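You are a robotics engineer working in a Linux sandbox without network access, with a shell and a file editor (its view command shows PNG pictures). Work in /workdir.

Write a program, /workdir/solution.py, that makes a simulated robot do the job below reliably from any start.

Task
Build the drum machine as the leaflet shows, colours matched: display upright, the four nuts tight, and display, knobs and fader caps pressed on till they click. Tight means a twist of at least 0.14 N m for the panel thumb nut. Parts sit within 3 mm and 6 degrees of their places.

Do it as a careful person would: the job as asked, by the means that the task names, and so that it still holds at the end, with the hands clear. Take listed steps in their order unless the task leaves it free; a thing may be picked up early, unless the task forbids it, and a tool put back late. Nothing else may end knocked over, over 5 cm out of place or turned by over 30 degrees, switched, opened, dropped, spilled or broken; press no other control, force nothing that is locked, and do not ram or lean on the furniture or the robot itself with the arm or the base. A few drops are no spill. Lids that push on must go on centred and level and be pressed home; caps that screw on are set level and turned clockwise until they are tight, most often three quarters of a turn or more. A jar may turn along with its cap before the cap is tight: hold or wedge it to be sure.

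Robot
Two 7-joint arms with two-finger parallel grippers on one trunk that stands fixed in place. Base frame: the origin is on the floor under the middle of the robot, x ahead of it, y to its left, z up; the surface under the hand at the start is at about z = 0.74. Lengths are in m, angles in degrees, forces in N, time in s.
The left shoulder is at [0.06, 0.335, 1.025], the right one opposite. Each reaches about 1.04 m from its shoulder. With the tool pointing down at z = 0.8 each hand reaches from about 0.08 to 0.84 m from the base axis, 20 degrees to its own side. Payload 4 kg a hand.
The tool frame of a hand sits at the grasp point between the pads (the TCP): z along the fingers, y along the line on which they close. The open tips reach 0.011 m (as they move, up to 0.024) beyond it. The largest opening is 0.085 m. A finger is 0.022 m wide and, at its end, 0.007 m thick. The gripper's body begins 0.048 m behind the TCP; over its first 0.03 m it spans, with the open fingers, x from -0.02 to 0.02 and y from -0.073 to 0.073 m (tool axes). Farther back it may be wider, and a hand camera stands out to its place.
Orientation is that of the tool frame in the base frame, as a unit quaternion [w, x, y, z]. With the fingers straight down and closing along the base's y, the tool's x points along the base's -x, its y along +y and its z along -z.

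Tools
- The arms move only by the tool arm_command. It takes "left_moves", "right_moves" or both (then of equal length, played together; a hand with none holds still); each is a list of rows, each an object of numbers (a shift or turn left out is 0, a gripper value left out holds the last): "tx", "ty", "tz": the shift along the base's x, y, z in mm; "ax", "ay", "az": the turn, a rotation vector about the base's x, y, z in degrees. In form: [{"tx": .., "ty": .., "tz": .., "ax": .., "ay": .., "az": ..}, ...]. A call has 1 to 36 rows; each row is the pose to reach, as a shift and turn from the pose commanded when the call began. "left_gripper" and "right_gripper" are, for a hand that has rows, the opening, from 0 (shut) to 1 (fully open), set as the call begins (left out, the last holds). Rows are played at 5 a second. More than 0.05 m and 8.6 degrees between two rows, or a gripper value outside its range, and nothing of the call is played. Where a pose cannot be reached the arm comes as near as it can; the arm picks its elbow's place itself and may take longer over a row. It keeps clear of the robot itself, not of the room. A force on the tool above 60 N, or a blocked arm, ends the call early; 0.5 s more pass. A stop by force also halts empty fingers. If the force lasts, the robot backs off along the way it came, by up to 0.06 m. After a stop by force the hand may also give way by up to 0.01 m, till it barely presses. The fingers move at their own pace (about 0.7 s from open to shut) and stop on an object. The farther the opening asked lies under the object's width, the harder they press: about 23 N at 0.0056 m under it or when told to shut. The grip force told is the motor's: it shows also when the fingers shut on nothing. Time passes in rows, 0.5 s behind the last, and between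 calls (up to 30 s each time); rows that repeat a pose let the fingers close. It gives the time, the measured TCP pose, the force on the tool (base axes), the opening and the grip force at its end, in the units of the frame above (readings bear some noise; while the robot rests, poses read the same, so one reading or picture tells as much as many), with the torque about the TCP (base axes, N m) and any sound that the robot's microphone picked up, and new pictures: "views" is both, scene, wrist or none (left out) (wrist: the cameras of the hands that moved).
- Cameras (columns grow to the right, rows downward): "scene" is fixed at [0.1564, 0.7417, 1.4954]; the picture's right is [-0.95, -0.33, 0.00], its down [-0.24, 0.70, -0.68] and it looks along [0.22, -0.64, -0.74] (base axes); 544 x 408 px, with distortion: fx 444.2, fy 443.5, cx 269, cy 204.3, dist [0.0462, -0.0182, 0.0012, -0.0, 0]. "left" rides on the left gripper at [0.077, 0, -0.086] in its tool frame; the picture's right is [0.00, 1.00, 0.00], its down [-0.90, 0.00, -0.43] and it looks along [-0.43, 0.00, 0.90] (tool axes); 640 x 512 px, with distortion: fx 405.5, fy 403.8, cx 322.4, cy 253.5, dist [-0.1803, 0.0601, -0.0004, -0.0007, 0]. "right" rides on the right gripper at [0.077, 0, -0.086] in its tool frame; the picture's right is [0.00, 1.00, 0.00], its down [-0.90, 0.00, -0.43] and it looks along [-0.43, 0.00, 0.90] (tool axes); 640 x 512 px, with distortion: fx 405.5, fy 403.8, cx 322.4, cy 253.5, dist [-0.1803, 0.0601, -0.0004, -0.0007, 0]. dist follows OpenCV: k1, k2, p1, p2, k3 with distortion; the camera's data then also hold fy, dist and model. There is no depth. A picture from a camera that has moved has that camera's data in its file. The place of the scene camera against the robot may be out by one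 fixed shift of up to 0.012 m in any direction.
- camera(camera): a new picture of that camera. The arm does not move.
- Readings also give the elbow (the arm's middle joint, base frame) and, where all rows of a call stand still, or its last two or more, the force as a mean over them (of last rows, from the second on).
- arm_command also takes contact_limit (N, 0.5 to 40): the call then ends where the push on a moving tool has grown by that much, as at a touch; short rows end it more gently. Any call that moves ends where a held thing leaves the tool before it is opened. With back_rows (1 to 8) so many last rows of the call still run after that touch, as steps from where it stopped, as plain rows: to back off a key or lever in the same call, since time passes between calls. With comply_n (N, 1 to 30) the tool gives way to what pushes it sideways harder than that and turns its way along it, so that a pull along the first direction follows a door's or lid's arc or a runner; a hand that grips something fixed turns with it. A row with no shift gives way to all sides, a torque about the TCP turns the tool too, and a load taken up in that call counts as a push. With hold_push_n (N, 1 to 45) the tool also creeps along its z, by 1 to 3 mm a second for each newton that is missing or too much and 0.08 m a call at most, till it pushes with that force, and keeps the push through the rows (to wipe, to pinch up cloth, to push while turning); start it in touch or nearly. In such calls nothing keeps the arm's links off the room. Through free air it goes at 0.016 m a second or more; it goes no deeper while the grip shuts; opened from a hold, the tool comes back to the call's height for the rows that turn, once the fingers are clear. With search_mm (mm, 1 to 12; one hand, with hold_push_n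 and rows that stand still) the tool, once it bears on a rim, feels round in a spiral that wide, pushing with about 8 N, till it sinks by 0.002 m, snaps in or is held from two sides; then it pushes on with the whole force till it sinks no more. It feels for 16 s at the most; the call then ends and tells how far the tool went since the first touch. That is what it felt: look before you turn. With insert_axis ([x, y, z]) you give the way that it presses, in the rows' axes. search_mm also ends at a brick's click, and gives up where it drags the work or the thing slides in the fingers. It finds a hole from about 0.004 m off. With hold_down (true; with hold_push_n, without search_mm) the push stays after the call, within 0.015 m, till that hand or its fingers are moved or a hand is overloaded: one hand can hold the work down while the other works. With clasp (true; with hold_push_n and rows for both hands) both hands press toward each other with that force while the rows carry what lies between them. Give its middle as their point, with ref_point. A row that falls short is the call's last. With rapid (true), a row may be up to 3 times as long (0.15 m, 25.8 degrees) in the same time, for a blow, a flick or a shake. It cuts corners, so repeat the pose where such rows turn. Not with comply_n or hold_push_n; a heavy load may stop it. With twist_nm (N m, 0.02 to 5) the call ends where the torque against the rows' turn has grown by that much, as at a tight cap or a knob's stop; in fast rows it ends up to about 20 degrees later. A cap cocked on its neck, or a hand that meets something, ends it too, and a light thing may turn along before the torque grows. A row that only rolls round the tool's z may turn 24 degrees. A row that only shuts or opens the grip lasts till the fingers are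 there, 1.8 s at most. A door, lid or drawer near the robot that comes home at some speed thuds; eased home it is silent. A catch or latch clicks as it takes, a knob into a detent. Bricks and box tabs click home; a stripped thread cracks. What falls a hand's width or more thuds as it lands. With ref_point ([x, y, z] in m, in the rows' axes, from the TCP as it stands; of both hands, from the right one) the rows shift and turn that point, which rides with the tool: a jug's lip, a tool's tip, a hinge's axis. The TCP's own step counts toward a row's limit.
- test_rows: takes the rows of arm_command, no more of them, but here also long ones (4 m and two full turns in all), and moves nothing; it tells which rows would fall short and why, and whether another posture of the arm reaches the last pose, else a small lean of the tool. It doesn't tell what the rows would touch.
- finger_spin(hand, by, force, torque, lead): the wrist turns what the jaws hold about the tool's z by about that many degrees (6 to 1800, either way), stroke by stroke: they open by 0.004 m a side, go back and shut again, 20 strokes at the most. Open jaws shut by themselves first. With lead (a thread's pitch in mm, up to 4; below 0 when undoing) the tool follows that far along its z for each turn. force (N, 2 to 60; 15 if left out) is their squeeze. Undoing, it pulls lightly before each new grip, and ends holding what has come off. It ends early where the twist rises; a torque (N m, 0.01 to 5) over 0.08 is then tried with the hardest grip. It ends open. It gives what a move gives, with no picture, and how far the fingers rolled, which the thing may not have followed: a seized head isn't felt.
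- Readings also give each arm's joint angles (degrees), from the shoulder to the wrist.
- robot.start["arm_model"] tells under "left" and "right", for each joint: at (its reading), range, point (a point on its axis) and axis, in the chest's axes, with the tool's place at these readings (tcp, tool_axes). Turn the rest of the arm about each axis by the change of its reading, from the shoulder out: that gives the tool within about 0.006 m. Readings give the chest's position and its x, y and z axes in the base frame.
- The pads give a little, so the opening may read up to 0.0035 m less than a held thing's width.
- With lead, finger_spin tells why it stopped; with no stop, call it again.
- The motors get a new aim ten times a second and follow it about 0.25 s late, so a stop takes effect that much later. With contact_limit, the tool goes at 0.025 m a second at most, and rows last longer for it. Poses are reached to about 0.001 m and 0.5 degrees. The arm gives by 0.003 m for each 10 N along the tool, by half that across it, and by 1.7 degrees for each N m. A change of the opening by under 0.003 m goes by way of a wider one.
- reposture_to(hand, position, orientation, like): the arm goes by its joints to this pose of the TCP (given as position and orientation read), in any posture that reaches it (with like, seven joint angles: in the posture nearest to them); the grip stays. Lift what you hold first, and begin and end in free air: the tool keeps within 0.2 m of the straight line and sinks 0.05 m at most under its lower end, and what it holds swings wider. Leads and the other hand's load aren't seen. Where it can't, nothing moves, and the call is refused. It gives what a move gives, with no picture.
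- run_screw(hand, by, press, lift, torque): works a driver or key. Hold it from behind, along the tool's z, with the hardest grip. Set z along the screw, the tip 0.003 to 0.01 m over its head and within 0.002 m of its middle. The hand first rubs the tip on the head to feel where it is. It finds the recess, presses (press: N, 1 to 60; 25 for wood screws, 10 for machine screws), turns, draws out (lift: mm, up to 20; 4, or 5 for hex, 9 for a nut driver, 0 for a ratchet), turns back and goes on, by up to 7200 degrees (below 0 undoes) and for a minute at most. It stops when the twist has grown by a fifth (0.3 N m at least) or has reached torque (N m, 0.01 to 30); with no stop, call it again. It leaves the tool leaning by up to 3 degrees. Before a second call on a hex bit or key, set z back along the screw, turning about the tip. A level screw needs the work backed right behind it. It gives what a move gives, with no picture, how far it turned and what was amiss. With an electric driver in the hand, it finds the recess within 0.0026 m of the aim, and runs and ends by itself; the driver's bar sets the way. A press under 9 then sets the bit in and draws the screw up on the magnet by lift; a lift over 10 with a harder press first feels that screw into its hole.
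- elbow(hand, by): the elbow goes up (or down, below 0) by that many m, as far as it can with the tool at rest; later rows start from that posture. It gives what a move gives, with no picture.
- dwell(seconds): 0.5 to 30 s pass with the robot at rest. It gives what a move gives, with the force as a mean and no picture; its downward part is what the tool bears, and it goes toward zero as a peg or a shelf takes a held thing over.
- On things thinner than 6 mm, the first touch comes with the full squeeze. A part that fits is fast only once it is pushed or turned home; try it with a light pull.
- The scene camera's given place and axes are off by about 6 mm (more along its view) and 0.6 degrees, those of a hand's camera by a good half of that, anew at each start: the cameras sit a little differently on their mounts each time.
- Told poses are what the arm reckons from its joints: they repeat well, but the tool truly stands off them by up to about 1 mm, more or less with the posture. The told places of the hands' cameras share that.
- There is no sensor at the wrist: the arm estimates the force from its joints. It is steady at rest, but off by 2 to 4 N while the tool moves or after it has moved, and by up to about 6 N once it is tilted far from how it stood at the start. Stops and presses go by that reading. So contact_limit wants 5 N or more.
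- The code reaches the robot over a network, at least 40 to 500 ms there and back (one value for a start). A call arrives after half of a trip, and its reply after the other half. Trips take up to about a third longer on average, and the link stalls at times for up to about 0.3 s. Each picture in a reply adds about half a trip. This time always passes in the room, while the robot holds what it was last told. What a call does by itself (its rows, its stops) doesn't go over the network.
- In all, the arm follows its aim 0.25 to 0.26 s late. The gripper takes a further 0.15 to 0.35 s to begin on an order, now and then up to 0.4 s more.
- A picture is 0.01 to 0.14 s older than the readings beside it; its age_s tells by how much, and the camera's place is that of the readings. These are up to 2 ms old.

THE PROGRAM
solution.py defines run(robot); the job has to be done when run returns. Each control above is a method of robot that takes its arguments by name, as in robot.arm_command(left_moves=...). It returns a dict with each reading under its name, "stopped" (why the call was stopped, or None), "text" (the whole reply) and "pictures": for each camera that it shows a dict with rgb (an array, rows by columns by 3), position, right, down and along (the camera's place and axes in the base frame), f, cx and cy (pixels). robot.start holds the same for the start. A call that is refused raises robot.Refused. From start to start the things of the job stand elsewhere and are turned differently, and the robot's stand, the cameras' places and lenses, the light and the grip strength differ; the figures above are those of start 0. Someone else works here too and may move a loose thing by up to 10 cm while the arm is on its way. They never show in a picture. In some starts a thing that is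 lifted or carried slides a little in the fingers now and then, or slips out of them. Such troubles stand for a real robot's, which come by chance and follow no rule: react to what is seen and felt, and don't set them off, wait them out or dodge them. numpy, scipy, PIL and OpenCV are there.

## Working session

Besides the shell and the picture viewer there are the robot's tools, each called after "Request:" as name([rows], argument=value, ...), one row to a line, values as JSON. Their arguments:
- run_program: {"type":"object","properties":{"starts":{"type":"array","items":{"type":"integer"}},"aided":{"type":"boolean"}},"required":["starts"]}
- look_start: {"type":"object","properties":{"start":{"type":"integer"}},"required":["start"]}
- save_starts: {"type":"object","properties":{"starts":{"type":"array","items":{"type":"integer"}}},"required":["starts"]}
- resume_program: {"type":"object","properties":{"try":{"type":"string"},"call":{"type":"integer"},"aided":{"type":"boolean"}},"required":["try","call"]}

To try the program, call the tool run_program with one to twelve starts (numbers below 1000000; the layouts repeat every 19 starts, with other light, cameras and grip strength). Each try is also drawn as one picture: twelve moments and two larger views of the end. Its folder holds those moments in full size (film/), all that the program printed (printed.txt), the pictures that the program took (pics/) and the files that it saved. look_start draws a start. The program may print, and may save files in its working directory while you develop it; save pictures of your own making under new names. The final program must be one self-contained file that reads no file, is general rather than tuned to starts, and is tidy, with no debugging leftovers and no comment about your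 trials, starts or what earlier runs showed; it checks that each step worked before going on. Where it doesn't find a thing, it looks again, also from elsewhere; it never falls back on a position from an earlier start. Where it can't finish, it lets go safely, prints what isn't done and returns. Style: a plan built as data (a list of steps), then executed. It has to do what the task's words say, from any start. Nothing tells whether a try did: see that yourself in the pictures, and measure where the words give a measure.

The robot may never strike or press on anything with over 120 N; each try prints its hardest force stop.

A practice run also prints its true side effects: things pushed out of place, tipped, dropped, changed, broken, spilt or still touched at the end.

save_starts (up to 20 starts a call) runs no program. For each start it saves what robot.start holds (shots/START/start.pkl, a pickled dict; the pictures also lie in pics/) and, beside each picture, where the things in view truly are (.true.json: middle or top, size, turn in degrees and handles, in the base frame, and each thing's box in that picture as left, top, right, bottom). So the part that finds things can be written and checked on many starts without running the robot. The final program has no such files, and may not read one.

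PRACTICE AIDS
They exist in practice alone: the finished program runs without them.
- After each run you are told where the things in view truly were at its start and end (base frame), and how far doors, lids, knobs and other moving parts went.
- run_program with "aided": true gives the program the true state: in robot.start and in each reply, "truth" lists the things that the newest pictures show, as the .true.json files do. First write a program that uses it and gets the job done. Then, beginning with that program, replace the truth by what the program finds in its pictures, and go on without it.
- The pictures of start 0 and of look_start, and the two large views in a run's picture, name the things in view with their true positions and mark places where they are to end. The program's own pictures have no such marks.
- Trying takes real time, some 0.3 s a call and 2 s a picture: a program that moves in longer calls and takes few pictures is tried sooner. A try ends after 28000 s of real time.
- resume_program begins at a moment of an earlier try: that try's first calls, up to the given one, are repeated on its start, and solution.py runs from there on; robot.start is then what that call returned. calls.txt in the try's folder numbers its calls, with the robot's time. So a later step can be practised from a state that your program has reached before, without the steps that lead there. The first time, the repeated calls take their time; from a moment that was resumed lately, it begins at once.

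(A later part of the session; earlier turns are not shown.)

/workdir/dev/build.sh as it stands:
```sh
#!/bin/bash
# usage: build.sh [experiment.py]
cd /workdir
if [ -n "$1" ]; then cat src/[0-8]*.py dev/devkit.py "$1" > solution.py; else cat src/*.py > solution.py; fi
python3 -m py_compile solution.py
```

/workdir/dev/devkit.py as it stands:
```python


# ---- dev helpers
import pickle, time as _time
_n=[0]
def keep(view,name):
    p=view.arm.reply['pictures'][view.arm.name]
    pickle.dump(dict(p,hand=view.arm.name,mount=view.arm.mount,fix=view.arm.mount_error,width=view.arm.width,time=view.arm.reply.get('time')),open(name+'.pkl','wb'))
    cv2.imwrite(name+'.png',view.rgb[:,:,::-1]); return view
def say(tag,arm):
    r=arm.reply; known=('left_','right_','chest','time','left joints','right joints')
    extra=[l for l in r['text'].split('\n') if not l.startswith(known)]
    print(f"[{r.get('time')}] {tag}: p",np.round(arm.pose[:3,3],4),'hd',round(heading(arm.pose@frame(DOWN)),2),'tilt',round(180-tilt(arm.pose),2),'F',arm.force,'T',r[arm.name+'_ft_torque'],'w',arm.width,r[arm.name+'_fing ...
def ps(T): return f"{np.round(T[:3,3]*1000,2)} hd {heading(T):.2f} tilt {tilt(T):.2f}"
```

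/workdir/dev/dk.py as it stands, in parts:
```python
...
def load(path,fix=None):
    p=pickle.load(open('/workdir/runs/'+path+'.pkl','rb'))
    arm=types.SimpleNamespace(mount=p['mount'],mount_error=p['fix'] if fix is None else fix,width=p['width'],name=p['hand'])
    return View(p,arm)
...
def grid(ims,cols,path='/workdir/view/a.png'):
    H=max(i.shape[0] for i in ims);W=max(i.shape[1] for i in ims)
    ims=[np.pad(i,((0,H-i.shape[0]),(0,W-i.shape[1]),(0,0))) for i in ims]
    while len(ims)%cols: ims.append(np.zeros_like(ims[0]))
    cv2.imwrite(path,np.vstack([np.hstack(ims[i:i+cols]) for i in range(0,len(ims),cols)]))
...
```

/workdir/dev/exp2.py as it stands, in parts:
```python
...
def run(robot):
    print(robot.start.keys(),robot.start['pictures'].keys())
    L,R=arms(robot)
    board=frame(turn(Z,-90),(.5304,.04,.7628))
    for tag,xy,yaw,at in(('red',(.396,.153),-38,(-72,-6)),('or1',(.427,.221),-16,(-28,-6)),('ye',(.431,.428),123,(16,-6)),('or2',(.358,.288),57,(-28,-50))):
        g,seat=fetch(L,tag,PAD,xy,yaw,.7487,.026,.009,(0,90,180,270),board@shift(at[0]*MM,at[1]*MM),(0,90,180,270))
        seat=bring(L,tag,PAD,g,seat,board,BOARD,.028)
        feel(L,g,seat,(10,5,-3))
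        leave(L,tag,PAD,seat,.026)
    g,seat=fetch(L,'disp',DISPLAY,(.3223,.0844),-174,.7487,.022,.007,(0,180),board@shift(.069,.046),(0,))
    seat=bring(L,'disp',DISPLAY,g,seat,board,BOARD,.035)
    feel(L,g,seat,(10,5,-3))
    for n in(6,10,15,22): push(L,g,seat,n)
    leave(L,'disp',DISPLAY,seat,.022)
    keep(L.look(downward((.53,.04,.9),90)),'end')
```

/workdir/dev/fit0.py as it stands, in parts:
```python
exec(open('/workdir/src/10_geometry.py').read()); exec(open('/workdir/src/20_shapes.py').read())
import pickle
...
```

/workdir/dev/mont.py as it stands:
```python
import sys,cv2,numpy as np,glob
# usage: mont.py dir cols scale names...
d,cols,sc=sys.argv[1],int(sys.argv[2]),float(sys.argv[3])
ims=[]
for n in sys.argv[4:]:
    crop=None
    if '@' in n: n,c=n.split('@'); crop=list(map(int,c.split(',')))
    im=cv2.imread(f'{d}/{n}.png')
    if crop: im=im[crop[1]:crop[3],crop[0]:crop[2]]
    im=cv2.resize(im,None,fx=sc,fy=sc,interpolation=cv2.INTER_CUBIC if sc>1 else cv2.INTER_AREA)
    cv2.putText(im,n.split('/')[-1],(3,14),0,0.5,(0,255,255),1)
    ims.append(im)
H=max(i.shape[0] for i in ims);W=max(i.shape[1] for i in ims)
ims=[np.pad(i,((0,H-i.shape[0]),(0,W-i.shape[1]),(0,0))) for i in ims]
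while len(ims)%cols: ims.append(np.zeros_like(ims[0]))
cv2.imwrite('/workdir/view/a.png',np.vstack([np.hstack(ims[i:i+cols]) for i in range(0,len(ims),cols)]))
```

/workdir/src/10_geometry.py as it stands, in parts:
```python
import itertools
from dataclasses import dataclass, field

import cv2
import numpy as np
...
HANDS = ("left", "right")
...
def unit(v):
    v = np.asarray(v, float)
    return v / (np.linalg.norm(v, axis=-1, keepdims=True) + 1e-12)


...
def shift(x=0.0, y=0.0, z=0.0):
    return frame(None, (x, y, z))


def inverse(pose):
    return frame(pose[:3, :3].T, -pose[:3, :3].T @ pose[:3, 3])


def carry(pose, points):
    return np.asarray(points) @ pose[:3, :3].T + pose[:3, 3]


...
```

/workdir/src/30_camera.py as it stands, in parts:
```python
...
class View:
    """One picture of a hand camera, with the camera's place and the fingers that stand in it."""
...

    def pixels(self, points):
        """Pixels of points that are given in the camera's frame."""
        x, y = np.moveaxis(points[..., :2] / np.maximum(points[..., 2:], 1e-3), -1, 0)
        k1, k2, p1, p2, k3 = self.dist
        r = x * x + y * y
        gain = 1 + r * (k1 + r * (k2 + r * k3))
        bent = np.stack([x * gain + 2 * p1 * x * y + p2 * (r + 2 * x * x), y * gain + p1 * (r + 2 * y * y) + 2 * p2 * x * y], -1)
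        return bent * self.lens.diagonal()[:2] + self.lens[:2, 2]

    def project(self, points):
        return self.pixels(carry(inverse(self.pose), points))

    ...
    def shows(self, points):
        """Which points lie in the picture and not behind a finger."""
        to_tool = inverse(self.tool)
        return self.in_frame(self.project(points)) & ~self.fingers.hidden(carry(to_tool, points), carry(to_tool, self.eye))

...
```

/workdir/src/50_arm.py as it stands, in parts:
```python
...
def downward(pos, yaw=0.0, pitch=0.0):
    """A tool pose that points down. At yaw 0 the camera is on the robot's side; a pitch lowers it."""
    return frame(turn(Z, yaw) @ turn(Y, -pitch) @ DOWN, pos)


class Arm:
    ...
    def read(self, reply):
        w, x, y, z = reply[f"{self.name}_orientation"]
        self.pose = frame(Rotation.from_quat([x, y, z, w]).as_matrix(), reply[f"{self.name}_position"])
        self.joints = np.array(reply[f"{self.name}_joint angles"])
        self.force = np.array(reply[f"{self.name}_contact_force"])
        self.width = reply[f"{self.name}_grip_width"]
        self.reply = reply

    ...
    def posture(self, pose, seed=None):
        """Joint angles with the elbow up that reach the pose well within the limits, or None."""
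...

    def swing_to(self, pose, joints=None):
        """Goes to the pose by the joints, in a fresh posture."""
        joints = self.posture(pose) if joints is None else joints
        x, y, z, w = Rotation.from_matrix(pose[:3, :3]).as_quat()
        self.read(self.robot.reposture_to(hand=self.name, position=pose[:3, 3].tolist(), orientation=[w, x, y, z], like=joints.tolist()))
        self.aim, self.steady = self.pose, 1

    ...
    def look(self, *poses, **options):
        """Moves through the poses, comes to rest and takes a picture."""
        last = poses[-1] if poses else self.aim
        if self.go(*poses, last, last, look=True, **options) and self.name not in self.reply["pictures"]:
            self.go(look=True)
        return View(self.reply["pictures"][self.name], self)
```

View /workdir/view/a.png

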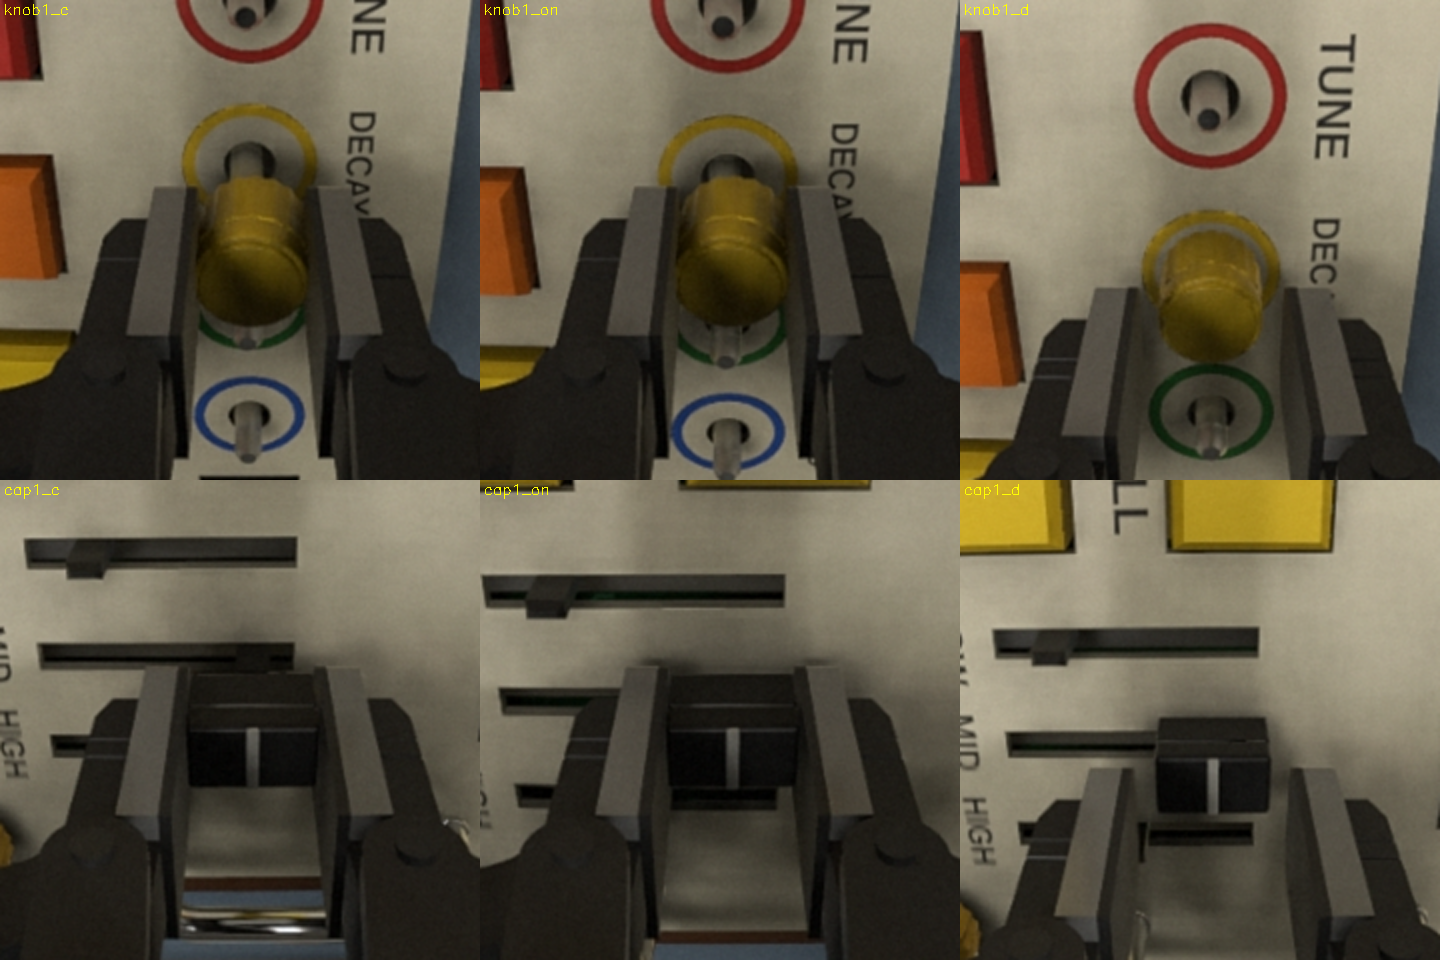

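```bash
cd /workdir && cat > /tmp/t.py <<'E'
exec(open('/workdir/dev/dk.py').read())
st=pickle.load(open('/workdir/shots/0/start.pkl','rb'))
L=Arm(types.SimpleNamespace(start=st),'left'); R=Arm(types.SimpleNamespace(start=st),'right')
print(L.limits.T, R.limits.T, np.linalg.norm(L.home[:3,3]-L.pivots[5]), L.pivots[1],np.linalg.norm(L.pivots[3]-L.pivots[1]),np.linalg.norm(L.pivots[3]-L.pivots[5]))
for a in (L,R):
  for x,y in [(.58,.14),(.30,.14),(.58,.44),(.30,.44)]:
    for yaw in (0,15,180):
        q=a.posture(downward([x,a.side*y,1.05],a.side*yaw)); print(a.name,x,y,yaw,None if q is None else q.round())
E
python3 /tmp/t.py
```

```text
[[-175. -126. -175.    2. -175. -117. -175.]
 [ 175.  126.  175.  145.  175.  117.  175.]] [[-175. -126. -175.    2. -175. -117. -175.]
 [ 175.  126.  175.  145.  175.  117.  175.]] 0.3095001292407044 [0.06026584 0.33532416 1.0248    ] 0.4208221198987126 0.3143941397607659
left 0.58 0.14 0 [ 13.  36. -15.  57.   8.  88. 155.]
left 0.58 0.14 15 [ 13.  36. -15.  57.   8.  88. 140.]
left 0.58 0.14 180 [ 13.  36. -15.  57.   8.  88. -25.]
left 0.3 0.14 0 [ 22.   1. -16. 105.   0.  74. 142.]
left 0.3 0.14 15 [ 22.   1. -16. 105.   0.  74. 127.]
left 0.3 0.14 180 [ 22.   1. -16. 105.   0.  74. -38.]
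left 0.58 0.44 0 None
left 0.58 0.44 15 None
left 0.58 0.44 180 [-19.  32. -14.  63.   7.  86.   7.]
left 0.3 0.44 0 [ -39.   -5.  -12.  111.   -1.   74. -153.]
left 0.3 0.44 15 [ -39.   -5.  -12.  111.   -1.   74. -168.]
left 0.3 0.44 180 [-39.  -5. -12. 111.  -1.  74.  27.]
right 0.58 0.14 0 [ 13.  36. -15.  57.   8.  88. 155.]
right 0.58 0.14 15 [ 13.  36. -15.  57.   8.  88. 140.]
right 0.58 0.14 180 [ 13.  36. -15.  57.   8.  88. -25.]
right 0.3 0.14 0 [ 22.   1. -16. 105.   0.  74. 142.]
right 0.3 0.14 15 [ 22.   1. -16. 105.   0.  74. 127.]
right 0.3 0.14 180 [ 22.   1. -16. 105.   0.  74. -38.]
right 0.58 0.44 0 None
right 0.58 0.44 15 None
right 0.58 0.44 180 [-19.  32. -14.  63.   7.  86.   7.]
right 0.3 0.44 0 [ -39.   -5.  -12.  111.   -1.   74. -153.]
right 0.3 0.44 15 [ -39.   -5.  -12.  111.   -1.   74. -168.]
right 0.3 0.44 180 [-39.  -5. -12. 111.  -1.  74.  27.]
```

```bash
cd /workdir && python3 - <<'E'
s=open('src/50_arm.py').read()
s=s.replace('''    def swing_to(''','''    def vantage(self, point, distance, yaw, pitch=0.0):
        """The tool pose from which the point shows in the upper, free part of the picture."""
        pose = downward((0, 0, 0), yaw, pitch)
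        return shift(*(point - carry(pose @ self.mount, unit([0, -0.2, 1]) * distance))) @ pose

    def swing_to(''')
open('src/50_arm.py','w').write(s)
E
cat > dev/exp7.py <<'E'
def run(robot):
    L,R=Arm(robot,'left'),Arm(robot,'right')
    park=lambda a: a.swing_to(downward([.3,a.side*.55,1.05],a.side*120))
    park(R)
    n=0
    for a,spots in ((L,[(.66,.14),(.36,.14),(.36,.44),(.66,.44)]),(R,[(.66,-.40),(.36,-.40),(.36,-.14),(.66,-.14)])):
        for x,y in spots:
            p=a.vantage(np.array([x,y,.75]),.42,180,0 if x<.5 else -20)
            a.swing_to(p); keep(a.look(p),f'sv{n}'); n+=1
        if a is L: park(L)
E
dev/build.sh dev/exp7.py; cat > /tmp/t.py <<'E'
exec(open('/workdir/dev/dk.py').read())
st=pickle.load(open('/workdir/shots/0/start.pkl','rb'))
L=Arm(types.SimpleNamespace(start=st),'left'); R=Arm(types.SimpleNamespace(start=st),'right')
for a,spots in ((L,[(.66,.14),(.36,.14),(.36,.44),(.66,.44)]),(R,[(.66,-.40),(.36,-.40),(.36,-.14),(.66,-.14)])):
    print(a.posture(downward([.3,a.side*.55,1.05],a.side*120)))
    for x,y in spots:
        p=a.vantage(np.array([x,y,.75]),.42,180,0 if x<.5 else -20); print(p[:3,3].round(3),a.posture(p))
E
python3 /tmp/t.py
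```

```text
[-54.30542888   3.57598086 -12.34590822 102.28726182   0.8000018
  74.22380363 101.79063012]
[0.576 0.139 1.061] [ 15.05438089  21.01608339 -14.2760186   81.87718505  16.33857354
  60.64377295 -33.50942504]
[0.387 0.139 1.071] [ 17.29963675  10.31455724 -15.47083946  90.82251518   2.79294789
  79.24514806 -33.02938224]
[0.387 0.439 1.071] [-31.15126488   5.60415599 -13.85451932  96.15136862   1.37409631
  78.41327861  17.10905978]
[0.576 0.439 1.061] [-2.56259255e+01  1.72781081e+01 -1.43600238e+01  8.71871320e+01
 -7.59731018e-02  5.64961508e+01  1.26740470e+01]
[-54.34290146   3.53106101 -12.33830291 102.30978634   0.78157718
  74.23885242 101.78752567]
[ 0.574 -0.4    1.06 ] [-20.72694575  15.94031221 -14.39798206  89.14520663   1.63530891
  55.54185831   6.82986188]
[ 0.385 -0.4    1.071] [-25.40243246   3.90652132 -14.03634295  98.01817695   0.96599983
  78.19070484  11.1719967 ]
[ 0.385 -0.14   1.071] [ 17.29770612  10.0553858  -15.48419278  91.17255913   2.71982418
  79.13950229 -33.09603539]
[ 0.574 -0.14   1.06 ] [ 15.02157567  20.79944269 -14.2843344   82.34212243  16.33500725
  60.40088611 -33.62960411]
```

Request:
run_program(starts=[1,10])

```text
start 1: the program ran to its end; ended at 59 s after 18 calls; force stops 0; side effects: none; picture: runs/017_start1/film.png
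truly, at the start (base frame, m): drum machine case middle [0.48, -0.06, 0.769], turned -90.0 degrees; drum circuit board middle [0.5, 0.23, 0.776], turned -90.0 degrees; red drum pad middle [0.283, 0.348, 0.759], turned 1.0 degrees; orange drum pad middle [0.354, 0.024, 0.759], turned 155.0 degrees; yellow drum pad middle [0.276, -0.072, 0.759], turned 139.0 degrees; red drum pad middle [0.24, -0.009, 0.75], turned 74.0 degrees; orange drum pad middle [0.307, 0.205, 0.759], turned 157.0 degrees; yellow drum pad middle [0.255, 0.042, 0.756], turned -159.0 degrees; drum machine panel middle [0.497, -0.35, 0.777], turned -90.0 degrees; tempo display middle [0.245, 0.096, 0.751], turned 91.0 degrees; panel thumb nut middle [0.377, 0.15, 0.755], turned -22.0 degrees; panel thumb nut middle [0.339, -0.116, 0.755], turned -42.0 degrees; panel thumb nut middle [0.255, 0.188, 0.748], turned 16.0 degrees; panel thumb nut middle [0.608, -0.082, 0.749], turned 93.0 degrees; red encoder knob middle [0.229, -0.247, 0.749], turned -49.0 degrees; yellow encoder knob middle [0.378, -0.471, 0.758], turned -174.0 degrees
truly, at the end (base frame, m): drum machine case middle [0.48, -0.06, 0.769], turned -90.0 degrees; drum circuit board middle [0.5, 0.23, 0.776], turned -90.0 degrees; red drum pad middle [0.283, 0.348, 0.759], turned 1.0 degrees; orange drum pad middle [0.354, 0.024, 0.759], turned 155.0 degrees; yellow drum pad middle [0.276, -0.072, 0.759], turned 139.0 degrees; red drum pad middle [0.24, -0.009, 0.75], turned 74.0 degrees; orange drum pad middle [0.307, 0.205, 0.759], turned 157.0 degrees; yellow drum pad middle [0.255, 0.042, 0.756], turned -159.0 degrees; drum machine panel middle [0.497, -0.35, 0.777], turned -90.0 degrees; tempo display middle [0.245, 0.096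, 0.751], turned 91.0 degrees; panel thumb nut middle [0.377, 0.15, 0.755], turned -22.0 degrees; panel thumb nut middle [0.339, -0.116, 0.755], turned -42.0 degrees; panel thumb nut middle [0.255, 0.188, 0.748], turned 16.0 degrees; panel thumb nut middle [0.608, -0.082, 0.749], turned 93.0 degrees; red encoder knob middle [0.229, -0.247, 0.749], turned -49.0 degrees; yellow encoder knob middle [0.378, -0.471, 0.758], turned -174.0 degrees

start 10: the program ran to its end; ended at 49 s after 18 calls; force stops 0; side effects: none; picture: runs/017_start10/film.png
truly, at the start (base frame, m): drum machine case middle [0.68, -0.01, 0.769], turned -90.0 degrees; drum circuit board middle [0.7, 0.28, 0.776], turned -90.0 degrees; red drum pad middle [0.522, 0.179, 0.759], turned 115.0 degrees; orange drum pad middle [0.533, 0.115, 0.759], turned 111.0 degrees; yellow drum pad middle [0.451, 0.343, 0.756], turned -164.0 degrees; red drum pad middle [0.578, 0.356, 0.759], turned -4.0 degrees; orange drum pad middle [0.475, 0.275, 0.759], turned 92.0 degrees; yellow drum pad middle [0.479, 0.07, 0.759], turned -96.0 degrees; drum machine panel middle [0.697, -0.3, 0.777], turned -90.0 degrees; tempo display middle [0.453, 0.177, 0.754], turned 168.0 degrees; panel thumb nut middle [0.793, 0.059, 0.755], turned -114.0 degrees; panel thumb nut middle [0.803, 0.014, 0.749], turned -112.0 degrees; panel thumb nut middle [0.444, -0.229, 0.746], turned 175.0 degrees; panel thumb nut middle [0.47, 0.02, 0.755], turned -115.0 degrees; red encoder knob middle [0.472, -0.352, 0.758], turned 59.0 degrees; yellow encoder knob middle [0.521, -0.15, 0.758], turned 50.0 degrees
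truly, at the end (base frame, m): drum machine case middle [0.68, -0.01, 0.769], turned -90.0 degrees; drum circuit board middle [0.7, 0.28, 0.776], turned -90.0 degrees; red drum pad middle [0.522, 0.179, 0.759], turned 115.0 degrees; orange drum pad middle [0.533, 0.115, 0.759], turned 111.0 degrees; yellow drum pad middle [0.451, 0.343, 0.756], turned -164.0 degrees; red drum pad middle [0.578, 0.356, 0.759], turned -4.0 degrees; orange drum pad middle [0.475, 0.275, 0.759], turned 92.0 degrees; yellow drum pad middle [0.479, 0.07, 0.759], turned -96.0 degrees; drum machine panel middle [0.697, -0.3, 0.777], turned -90.0 degrees; tempo display middle [0.453, 0.177, 0.754], turned 168.0 degrees; panel thumb nut middle [0.793, 0.059, 0.755], turned -114.0 degrees; panel thumb nut middle [0.803, 0.014, 0.749], turned -112.0 degrees; panel thumb nut middle [0.444, -0.229, 0.746], turned 175.0 degrees; panel thumb nut middle [0.47, 0.02, 0.755], turned -115.0 degrees; red encoder knob middle [0.472, -0.352, 0.758], turned 59.0 degrees; yellow encoder knob middle [0.521, -0.15, 0.758], turned 50.0 degrees
```

```bash
cd /workdir; ls runs | tail -2; python3 dev/mont.py runs/$(ls runs | tail -2 | head -1) 4 0.75 sv3 sv0 sv7 sv4 sv2 sv1 sv6 sv5
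```

```text
017_start1
017_start10
```

View /workdir/view/a.png

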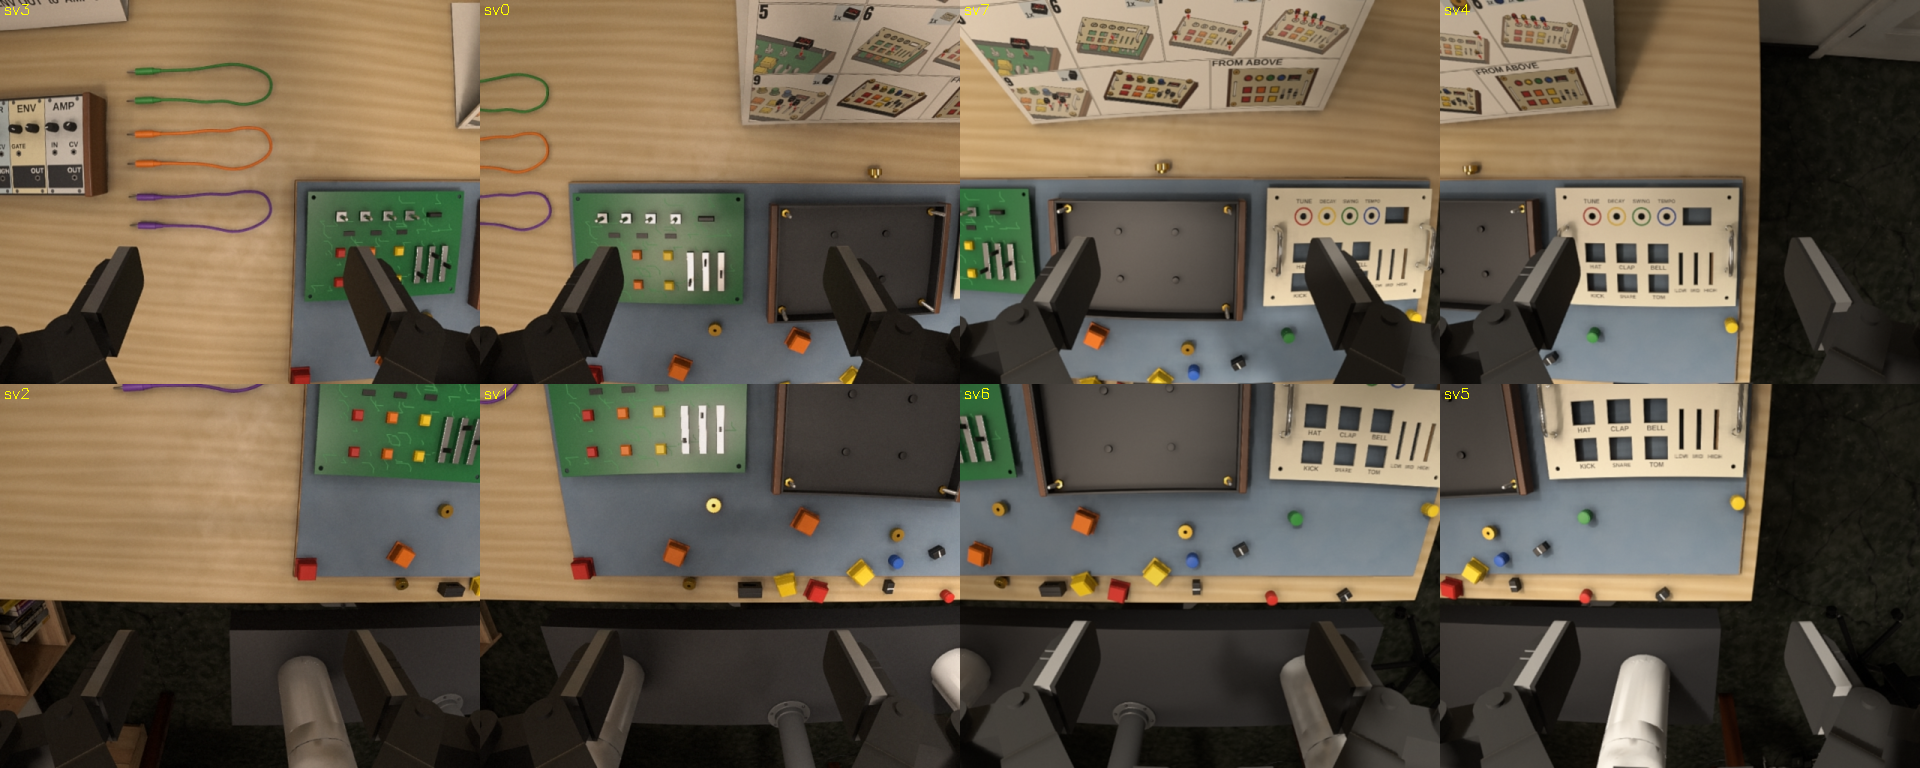

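```bash
cd /workdir && cat > /tmp/t.py <<'E'
exec(open('/workdir/dev/dk.py').read())
ims=[]
for s in range(19):
    st=pickle.load(open(f'/workdir/shots/{s}/start.pkl','rb'))
    for h in HANDS:
        im=cv2.resize(st['pictures'][h]['rgb'][:340,:,::-1],None,fx=.45,fy=.45,interpolation=cv2.INTER_AREA); cv2.putText(im,f'{s}{h[0]}',(3,14),0,.5,(0,255,255),1); ims.append(im)
grid(ims,6)
E
python3 /tmp/t.py
```

```text
(no output)
```

View /workdir/view/a.png

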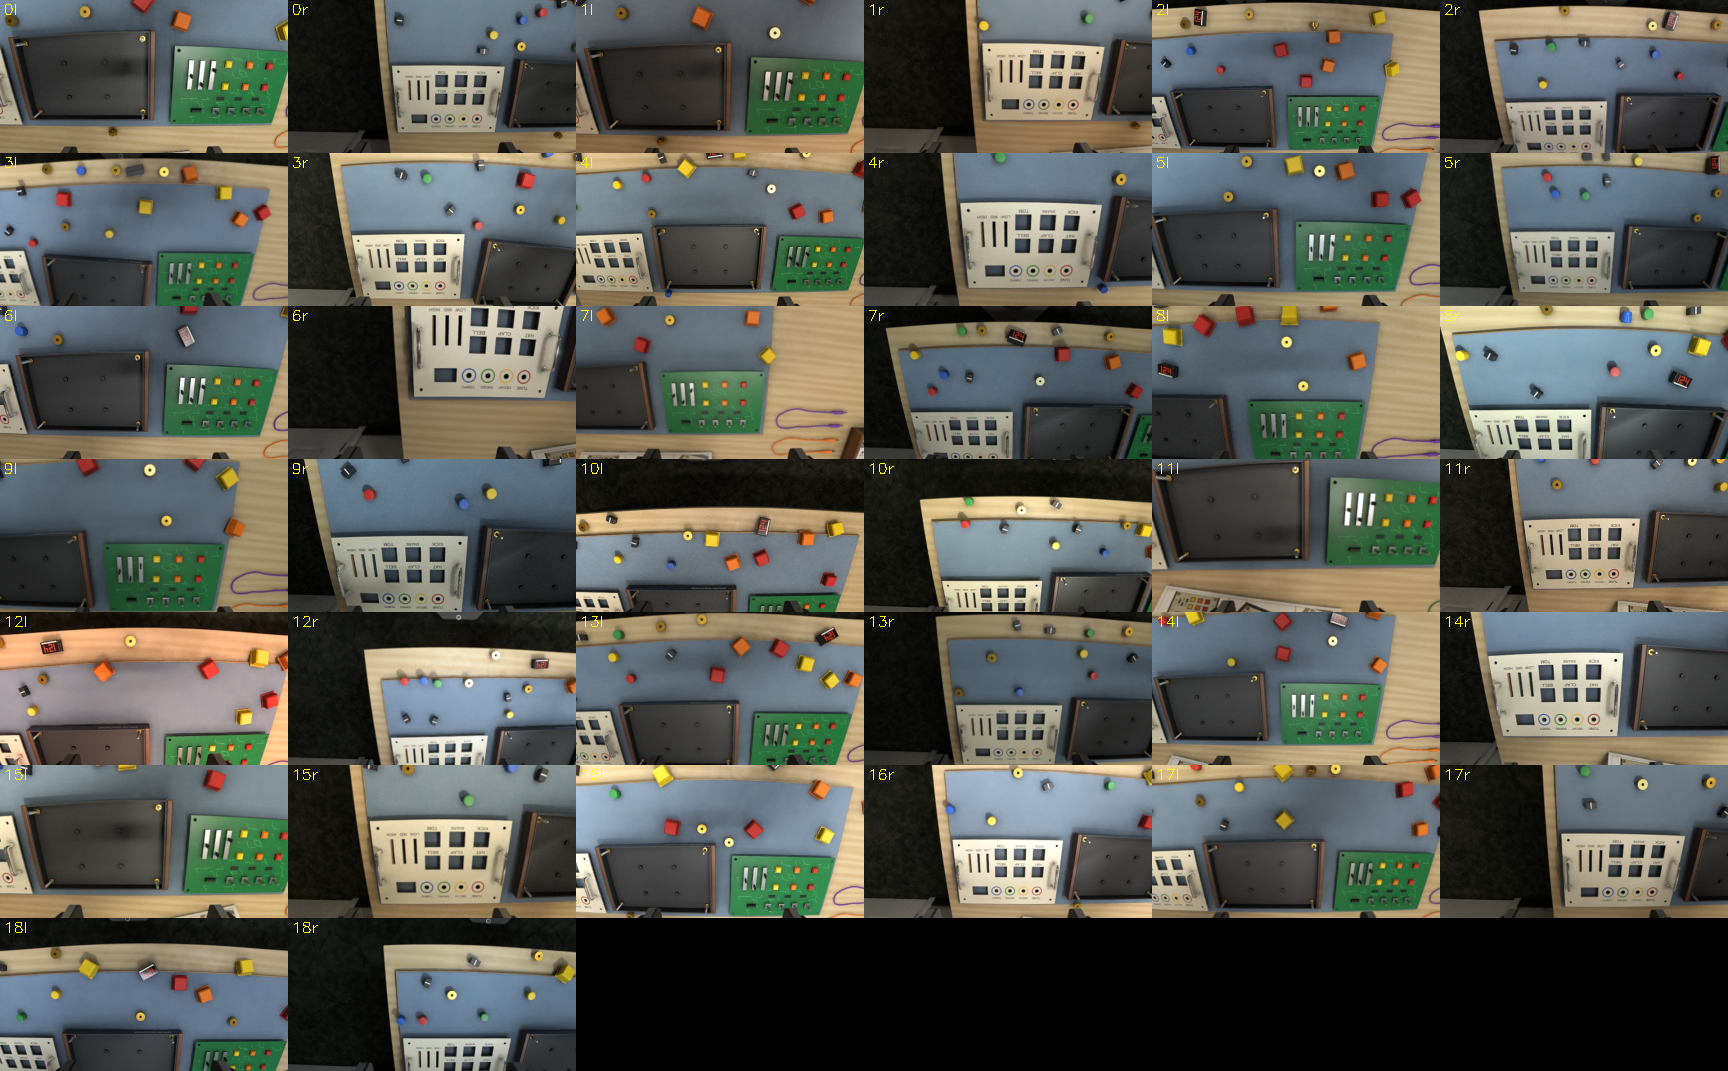

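```bash
cd /workdir && cat > /tmp/t.py <<'E'
exec(open('/workdir/dev/dk.py').read())
import json
rows={}
def lc(c): c=np.log(c+3.); return np.array([c[0]-c[1],c[2]-c[1],c[1]])
for s in range(19):
    st=pickle.load(open(f'/workdir/shots/{s}/start.pkl','rb'))
    T={}
    for c in ('scene','left','right'):
        for t in json.load(open(f'shots/{s}/pics/000_{c}.true.json'))['things']: T[(t['name'],tuple(t['centre']))]=t
    by={t['name']:t for t in T.values()}
    b=np.array(by['drum circuit board']['centre']); p=np.array(by['drum machine panel']['centre'])
    for h in HANDS:
        a=Arm(types.SimpleNamespace(start=st),h); v=View(st['pictures'][h],a)
        def med(P):
            P=np.array(P).reshape(-1,3); P=P[v.shows(P)]
            if len(P)<5: return None
            u=v.project(P).round().astype(int); return np.median(v.rgb[u[:,1],u[:,0]],0)
        G=lambda x0,x1,y0,y1,z:[(x,y,z) for x in np.linspace(x0,x1,15) for y in np.linspace(y0,y1,40)]
        mat=med(G(b[0]-.22,b[0]-.12,b[1]-.68,b[1]+.1,.749))
        if mat is None: continue
        out={'wood':med(G(b[0]+.11,b[0]+.16,b[1]-.68,b[1]+.1,.74)+G(b[0]-.27,b[0]-.255,b[1]-.68,b[1]+.1,.74)),'board':med(G(b[0]-.07,b[0]+.07,b[1]-.1,b[1]+.1,.763)),'panel':med(G(p[0]-.07,p[0]+.07,p[1]-.1,p[1]+.1,.763)),'case':med(G(b[0]-.07,b[0]+.03,b[1]-.38,b[1]-.2,.756))}
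        rows.setdefault('mat',[]).append(lc(mat))
        for k,c in out.items():
            if c is not None: rows.setdefault(k,[]).append(lc(c)-lc(mat))
        for t in T.values():
            if t['size'][0]<.05:
                c=med(np.array(t['centre'])+np.random.uniform(-.005,.005,(40,3)))
                if c is not None: rows.setdefault(t['name'],[]).append(lc(c)-lc(mat))
for k,r in rows.items():
    r=np.array(r); print(k,len(r),'med',np.median(r,0).round(2),'lo',np.percentile(r,3,0).round(2),'hi',np.percentile(r,97,0).round(2))
print(np.array(rows['mat']).round(2).T)
E
python3 /tmp/t.py
```

```text
mat 36 med [-0.13  0.1   4.79] lo [-0.2   0.03  4.57] hi [-0.04  0.17  5.07]
wood 36 med [ 0.26 -0.4   0.19] lo [ 0.22 -0.43 -0.14] hi [ 0.31 -0.36  0.3 ]
board 21 med [-0.76 -0.65 -0.04] lo [-0.9  -0.7  -0.23] hi [-0.47 -0.55  0.07]
panel 32 med [ 0.18 -0.24  0.31] lo [ 0.13 -0.27  0.19] hi [ 0.2  -0.21  0.44]
case 36 med [ 0.13 -0.12 -0.79] lo [ 0.09 -0.14 -1.1 ] hi [ 0.17 -0.09 -0.59]
orange drum pad 25 med [ 0.74 -1.03 -0.01] lo [ 0.68 -1.26 -0.65] hi [ 0.82 -0.86  0.15]
red drum pad 30 med [ 1.23 -0.23 -0.71] lo [ 1.11 -0.29 -0.91] hi [ 1.39 -0.18 -0.53]
panel thumb nut 76 med [ 0.34 -1.04  0.21] lo [ 0.1  -1.43 -0.89] hi [ 0.48 -0.17  0.84]
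red encoder knob 17 med [ 1.13 -0.19 -0.62] lo [ 0.87 -0.29 -0.86] hi [ 1.31 -0.11 -0.28]
yellow encoder knob 22 med [ 0.28 -1.14  0.43] lo [ 0.11 -1.52 -0.36] hi [ 0.31 -0.74  0.59]
yellow drum pad 26 med [ 0.29 -1.51  0.45] lo [ 0.04 -1.8   0.15] hi [ 0.32 -1.01  0.61]
tempo display 14 med [ 0.89 -0.25 -0.97] lo [ 0.16 -0.46 -1.63] hi [ 1.4  -0.12  0.19]
[[-0.12 -0.15 -0.04 -0.08 -0.13 -0.14 -0.14 -0.14 -0.1  -0.16 -0.17 -0.18
  -0.14 -0.1  -0.14 -0.13 -0.21 -0.15 -0.19 -0.09 -0.14 -0.09  0.08 -0.14
  -0.11 -0.17 -0.12 -0.17 -0.04 -0.08 -0.12 -0.12 -0.1  -0.12 -0.16 -0.2 ]
 [ 0.09  0.1   0.04  0.05  0.13  0.15  0.13  0.09  0.05  0.11  0.13  0.13
   0.13  0.08  0.13  0.1   0.1   0.12  0.15  0.07  0.04  0.07  0.03  0.14
   0.08  0.12  0.11  0.13  0.04  0.01  0.09  0.1   0.09  0.08  0.18  0.17]
 [ 4.8   4.79  4.56  4.92  4.68  4.77  4.77  5.    4.83  4.86  4.7   4.79
   4.7   4.68  4.55  4.63  5.07  4.62  4.74  4.87  5.    4.86  5.02  5.06
   4.75  4.58  4.71  4.96  4.87  5.    4.97  5.15  4.78  4.79  4.8   4.84]]
```

```bash
cd /workdir && cat > /tmp/t.py <<'E'
exec(open('/workdir/dev/dk.py').read())
st=pickle.load(open('/workdir/shots/0/start.pkl','rb'))
R=Arm(types.SimpleNamespace(start=st),'right')
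def show(rgb,pts):
    logs=np.log(cv2.GaussianBlur(rgb.astype(np.float32),(0,0),.8)+8)
    for n,(u,v) in pts.items():
        l=logs[v,u]; print(f'{n:14s}',rgb[v,u],np.round([l[0]-l[1],l[2]-l[1],l[1]],2))
p=pickle.load(open('/workdir/runs/004_start0/knobs.pkl','rb'))
show(p['rgb'],dict(mat=(250,100),shadow=(285,50),contact=(295,138),blue_top=(293,181),blue_side=(293,153),red_top=(380,230),red_side=(378,206),green=(477,124),wood=(450,60),woodshadow=(495,90),edge=(398,140),cap_top=(15,100),cap_side=(35,92),cap3=(460,250),yel=(108,98),yel_side=(135,80),nut_side=(200,215),nut_top=(352,368),nut2=(185,240),padside=(505,275),floor=(580,100),casefloor=(250,370),cheek=(90,310),panel=(20,250)))
print(st['pictures']['right']['rgb'][70,320])
E
python3 /tmp/t.py
```

```text
mat            [100 118 131] [-0.15  0.1   4.83]
shadow         [46 55 59] [-0.15  0.08  4.13]
contact        [29 36 39] [-0.15  0.09  3.76]
blue_top       [ 90 123 191] [-0.27  0.42  4.88]
blue_side      [11 22 45] [-0.43  0.55  3.43]
red_top        [196  63  56] [ 1.04 -0.11  4.27]
red_side       [40 15 17] [0.74 0.1  3.13]
green          [ 80 145  83] [-0.56 -0.54  5.  ]
wood           [170 152 114] [ 0.11 -0.27  5.08]
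woodshadow     [110  98  76] [ 0.11 -0.23  4.66]
edge           [110 129 142] [-0.15  0.09  4.91]
cap_top        [67 67 65] [ 0.   -0.02  4.31]
cap_side       [ 8 11 14] [-0.15  0.12  2.98]
cap3           [17 19 21] [-0.05  0.06  3.35]
yel            [205 178  80] [ 0.14 -0.75  5.22]
yel_side       [51 48 16] [ 0.07 -0.82  4.05]
nut_side       [70 61 23] [ 0.12 -0.81  4.23]
nut_top        [91 72 26] [ 0.21 -0.85  4.37]
nut2           [241 244 186] [-0.01 -0.26  5.53]
padside        [70 51  3] [ 0.28 -1.64  4.09]
floor          [15 14 11] [-0.   -0.2   3.12]
casefloor      [51 51 50] [-0.01 -0.02  4.08]
cheek          [98 78 64] [ 0.22 -0.18  4.44]
panel          [202 194 170] [ 0.04 -0.13  5.31]
[107 124 138]
```

```bash
cd /workdir && cat > src/28_colour.py <<'E'


# ---------------------------------------------------------------- colours
# A tint is (log red/green, log blue/green); light is log green. A colour cast only shifts them.

OTHER, BLUE_MAT, WOOD, CREAM, BLACK, RED, ORANGE, YELLOW, GREEN, BLUE = range(10)
BACKDROPS = {BLUE_MAT: (-0.14, 0.10, 0.0), WOOD: (0.11, -0.28, 0.19), CREAM: (0.04, -0.13, 0.33)}
HUES = {RED: (-32, 25), ORANGE: (-68, -32), YELLOW: (-104, -68), GREEN: (-172, -112), BLUE: (95, 160)}


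def balance(rgb, clear):
    """Tint and light of each pixel, set right by the mat, the table and the panel."""
    logs = np.log(cv2.GaussianBlur(rgb.astype(np.float32), (0, 0), 0.7) + 8)
    tint, light = logs[..., [0, 2]] - logs[..., 1:2], logs[..., 1]
    lit = clear & (light > 4.2)
    tints, lights = tint[lit][::7], light[lit][::7]
    if len(tints) < 200:
        return tint, light - 4.85
    bins = np.linspace(-0.41, 0.41, 42)
    votes = sum(np.histogram2d(*(tints - known[:2]).T, (bins, bins))[0] for known in BACKDROPS.values())
    casts = np.stack(np.meshgrid(*[bins[1:] - 0.01] * 2, indexing="ij"), -1)
    votes = cv2.GaussianBlur(votes, (0, 0), 1.2) * np.exp(-0.5 * (casts ** 2).sum(-1) / 0.14 ** 2)
    cast = casts.reshape(-1, 2)[votes.argmax()]
    levels = np.concatenate([lights[np.linalg.norm(tints - cast - known[:2], axis=1) < 0.06] - known[2]
                             for known in BACKDROPS.values()])
    return tint - cast, light - (np.percentile(levels, 60) if len(levels) else 4.85)


def label_colours(tint, light):
    labels = np.full(light.shape, OTHER, np.uint8)
    strength = np.linalg.norm(tint, axis=-1)
    hue = np.degrees(np.arctan2(tint[..., 1], tint[..., 0]))
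    distances = np.stack([np.linalg.norm(tint - known[:2], axis=-1) for known in BACKDROPS.values()])
    for k, (label, known) in enumerate(BACKDROPS.items()):
        labels[(distances.argmin(0) == k) & (distances[k] < 0.13) & (light > known[2] - (0.5 if label == CREAM else 1.2))] = label
    labels[(light < -1.25) | ((light < -0.3) & (np.linalg.norm(tint - [0, -0.02], axis=-1) < 0.085))] = BLACK
    for label, (low, high) in HUES.items():
        labels[(hue > low) & (hue <= high) & (strength > {BLUE: 0.36, GREEN: 0.33}.get(label, 0.52))] = label
    return labels
E
python3 - <<'E'
s=open('/workdir/src/30_camera.py').read()
s=s.replace('''    def pixels(self, points):''','''    @cached_property
    def clear(self):
        """The pixels that the gripper leaves free."""
        mask = np.ones(self.rgb.shape[:2], np.uint8)
        for solid in self.fingers.solids:
            ends = carry(inverse(self.pose) @ self.tool, solid.corners)
            points = (ends[:, None, None] + (ends[None] - ends[:, None])[:, :, None] * np.linspace(0, 1, 9)[:, None]).reshape(-1, 3)
            points = points[np.linalg.norm(points[:, :2], axis=1) < 1.5 * points[:, 2]]
            cv2.fillConvexPoly(mask, cv2.convexHull(self.pixels(points).round().astype(np.int32)), 0)
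        return cv2.erode(mask, np.ones((9, 9), np.uint8)) > 0

    @cached_property
    def balanced(self):
        return balance(self.rgb, self.clear)

    @cached_property
    def labels(self):
        return label_colours(*self.balanced) * self.clear

    def pixels(self, points):''')
open('/workdir/src/30_camera.py','w').write(s)
s=open('/workdir/src/10_geometry.py').read()
s=s.replace("from dataclasses import dataclass, field\n","from dataclasses import dataclass, field\nfrom functools import cached_property\n")
open('/workdir/src/10_geometry.py','w').write(s)
E
cat >> dev/dk.py <<'E'
PAL=np.array([(128,128,128),(120,90,60),(110,170,200),(235,245,245),(0,0,0),(0,0,255),(0,128,255),(0,255,255),(0,200,0),(255,0,0)],np.uint8)
def lab(v): im=PAL[v.labels]; im[~v.clear]=(90,0,90); return im
def startview(s,h):
    st=pickle.load(open(f'/workdir/shots/{s}/start.pkl','rb')); return View(st['pictures'][h],Arm(types.SimpleNamespace(start=st),h))
E
cat > /tmp/t.py <<'E'
exec(open('/workdir/dev/dk.py').read())
import time
st=pickle.load(open('/workdir/shots/0/start.pkl','rb'))
R=Arm(types.SimpleNamespace(start=st),'right')
V=[View(pickle.load(open('/workdir/runs/004_start0/knobs.pkl','rb')),R),load('017_start1/sv6'),startview(12,'left')]
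t=time.time(); L=[lab(v) for v in V]; print(time.time()-t)
grid([v.rgb[:,:,::-1] for v in V]+L,3)
E
python3 /tmp/t.py
```

```text
0.12908244132995605
```

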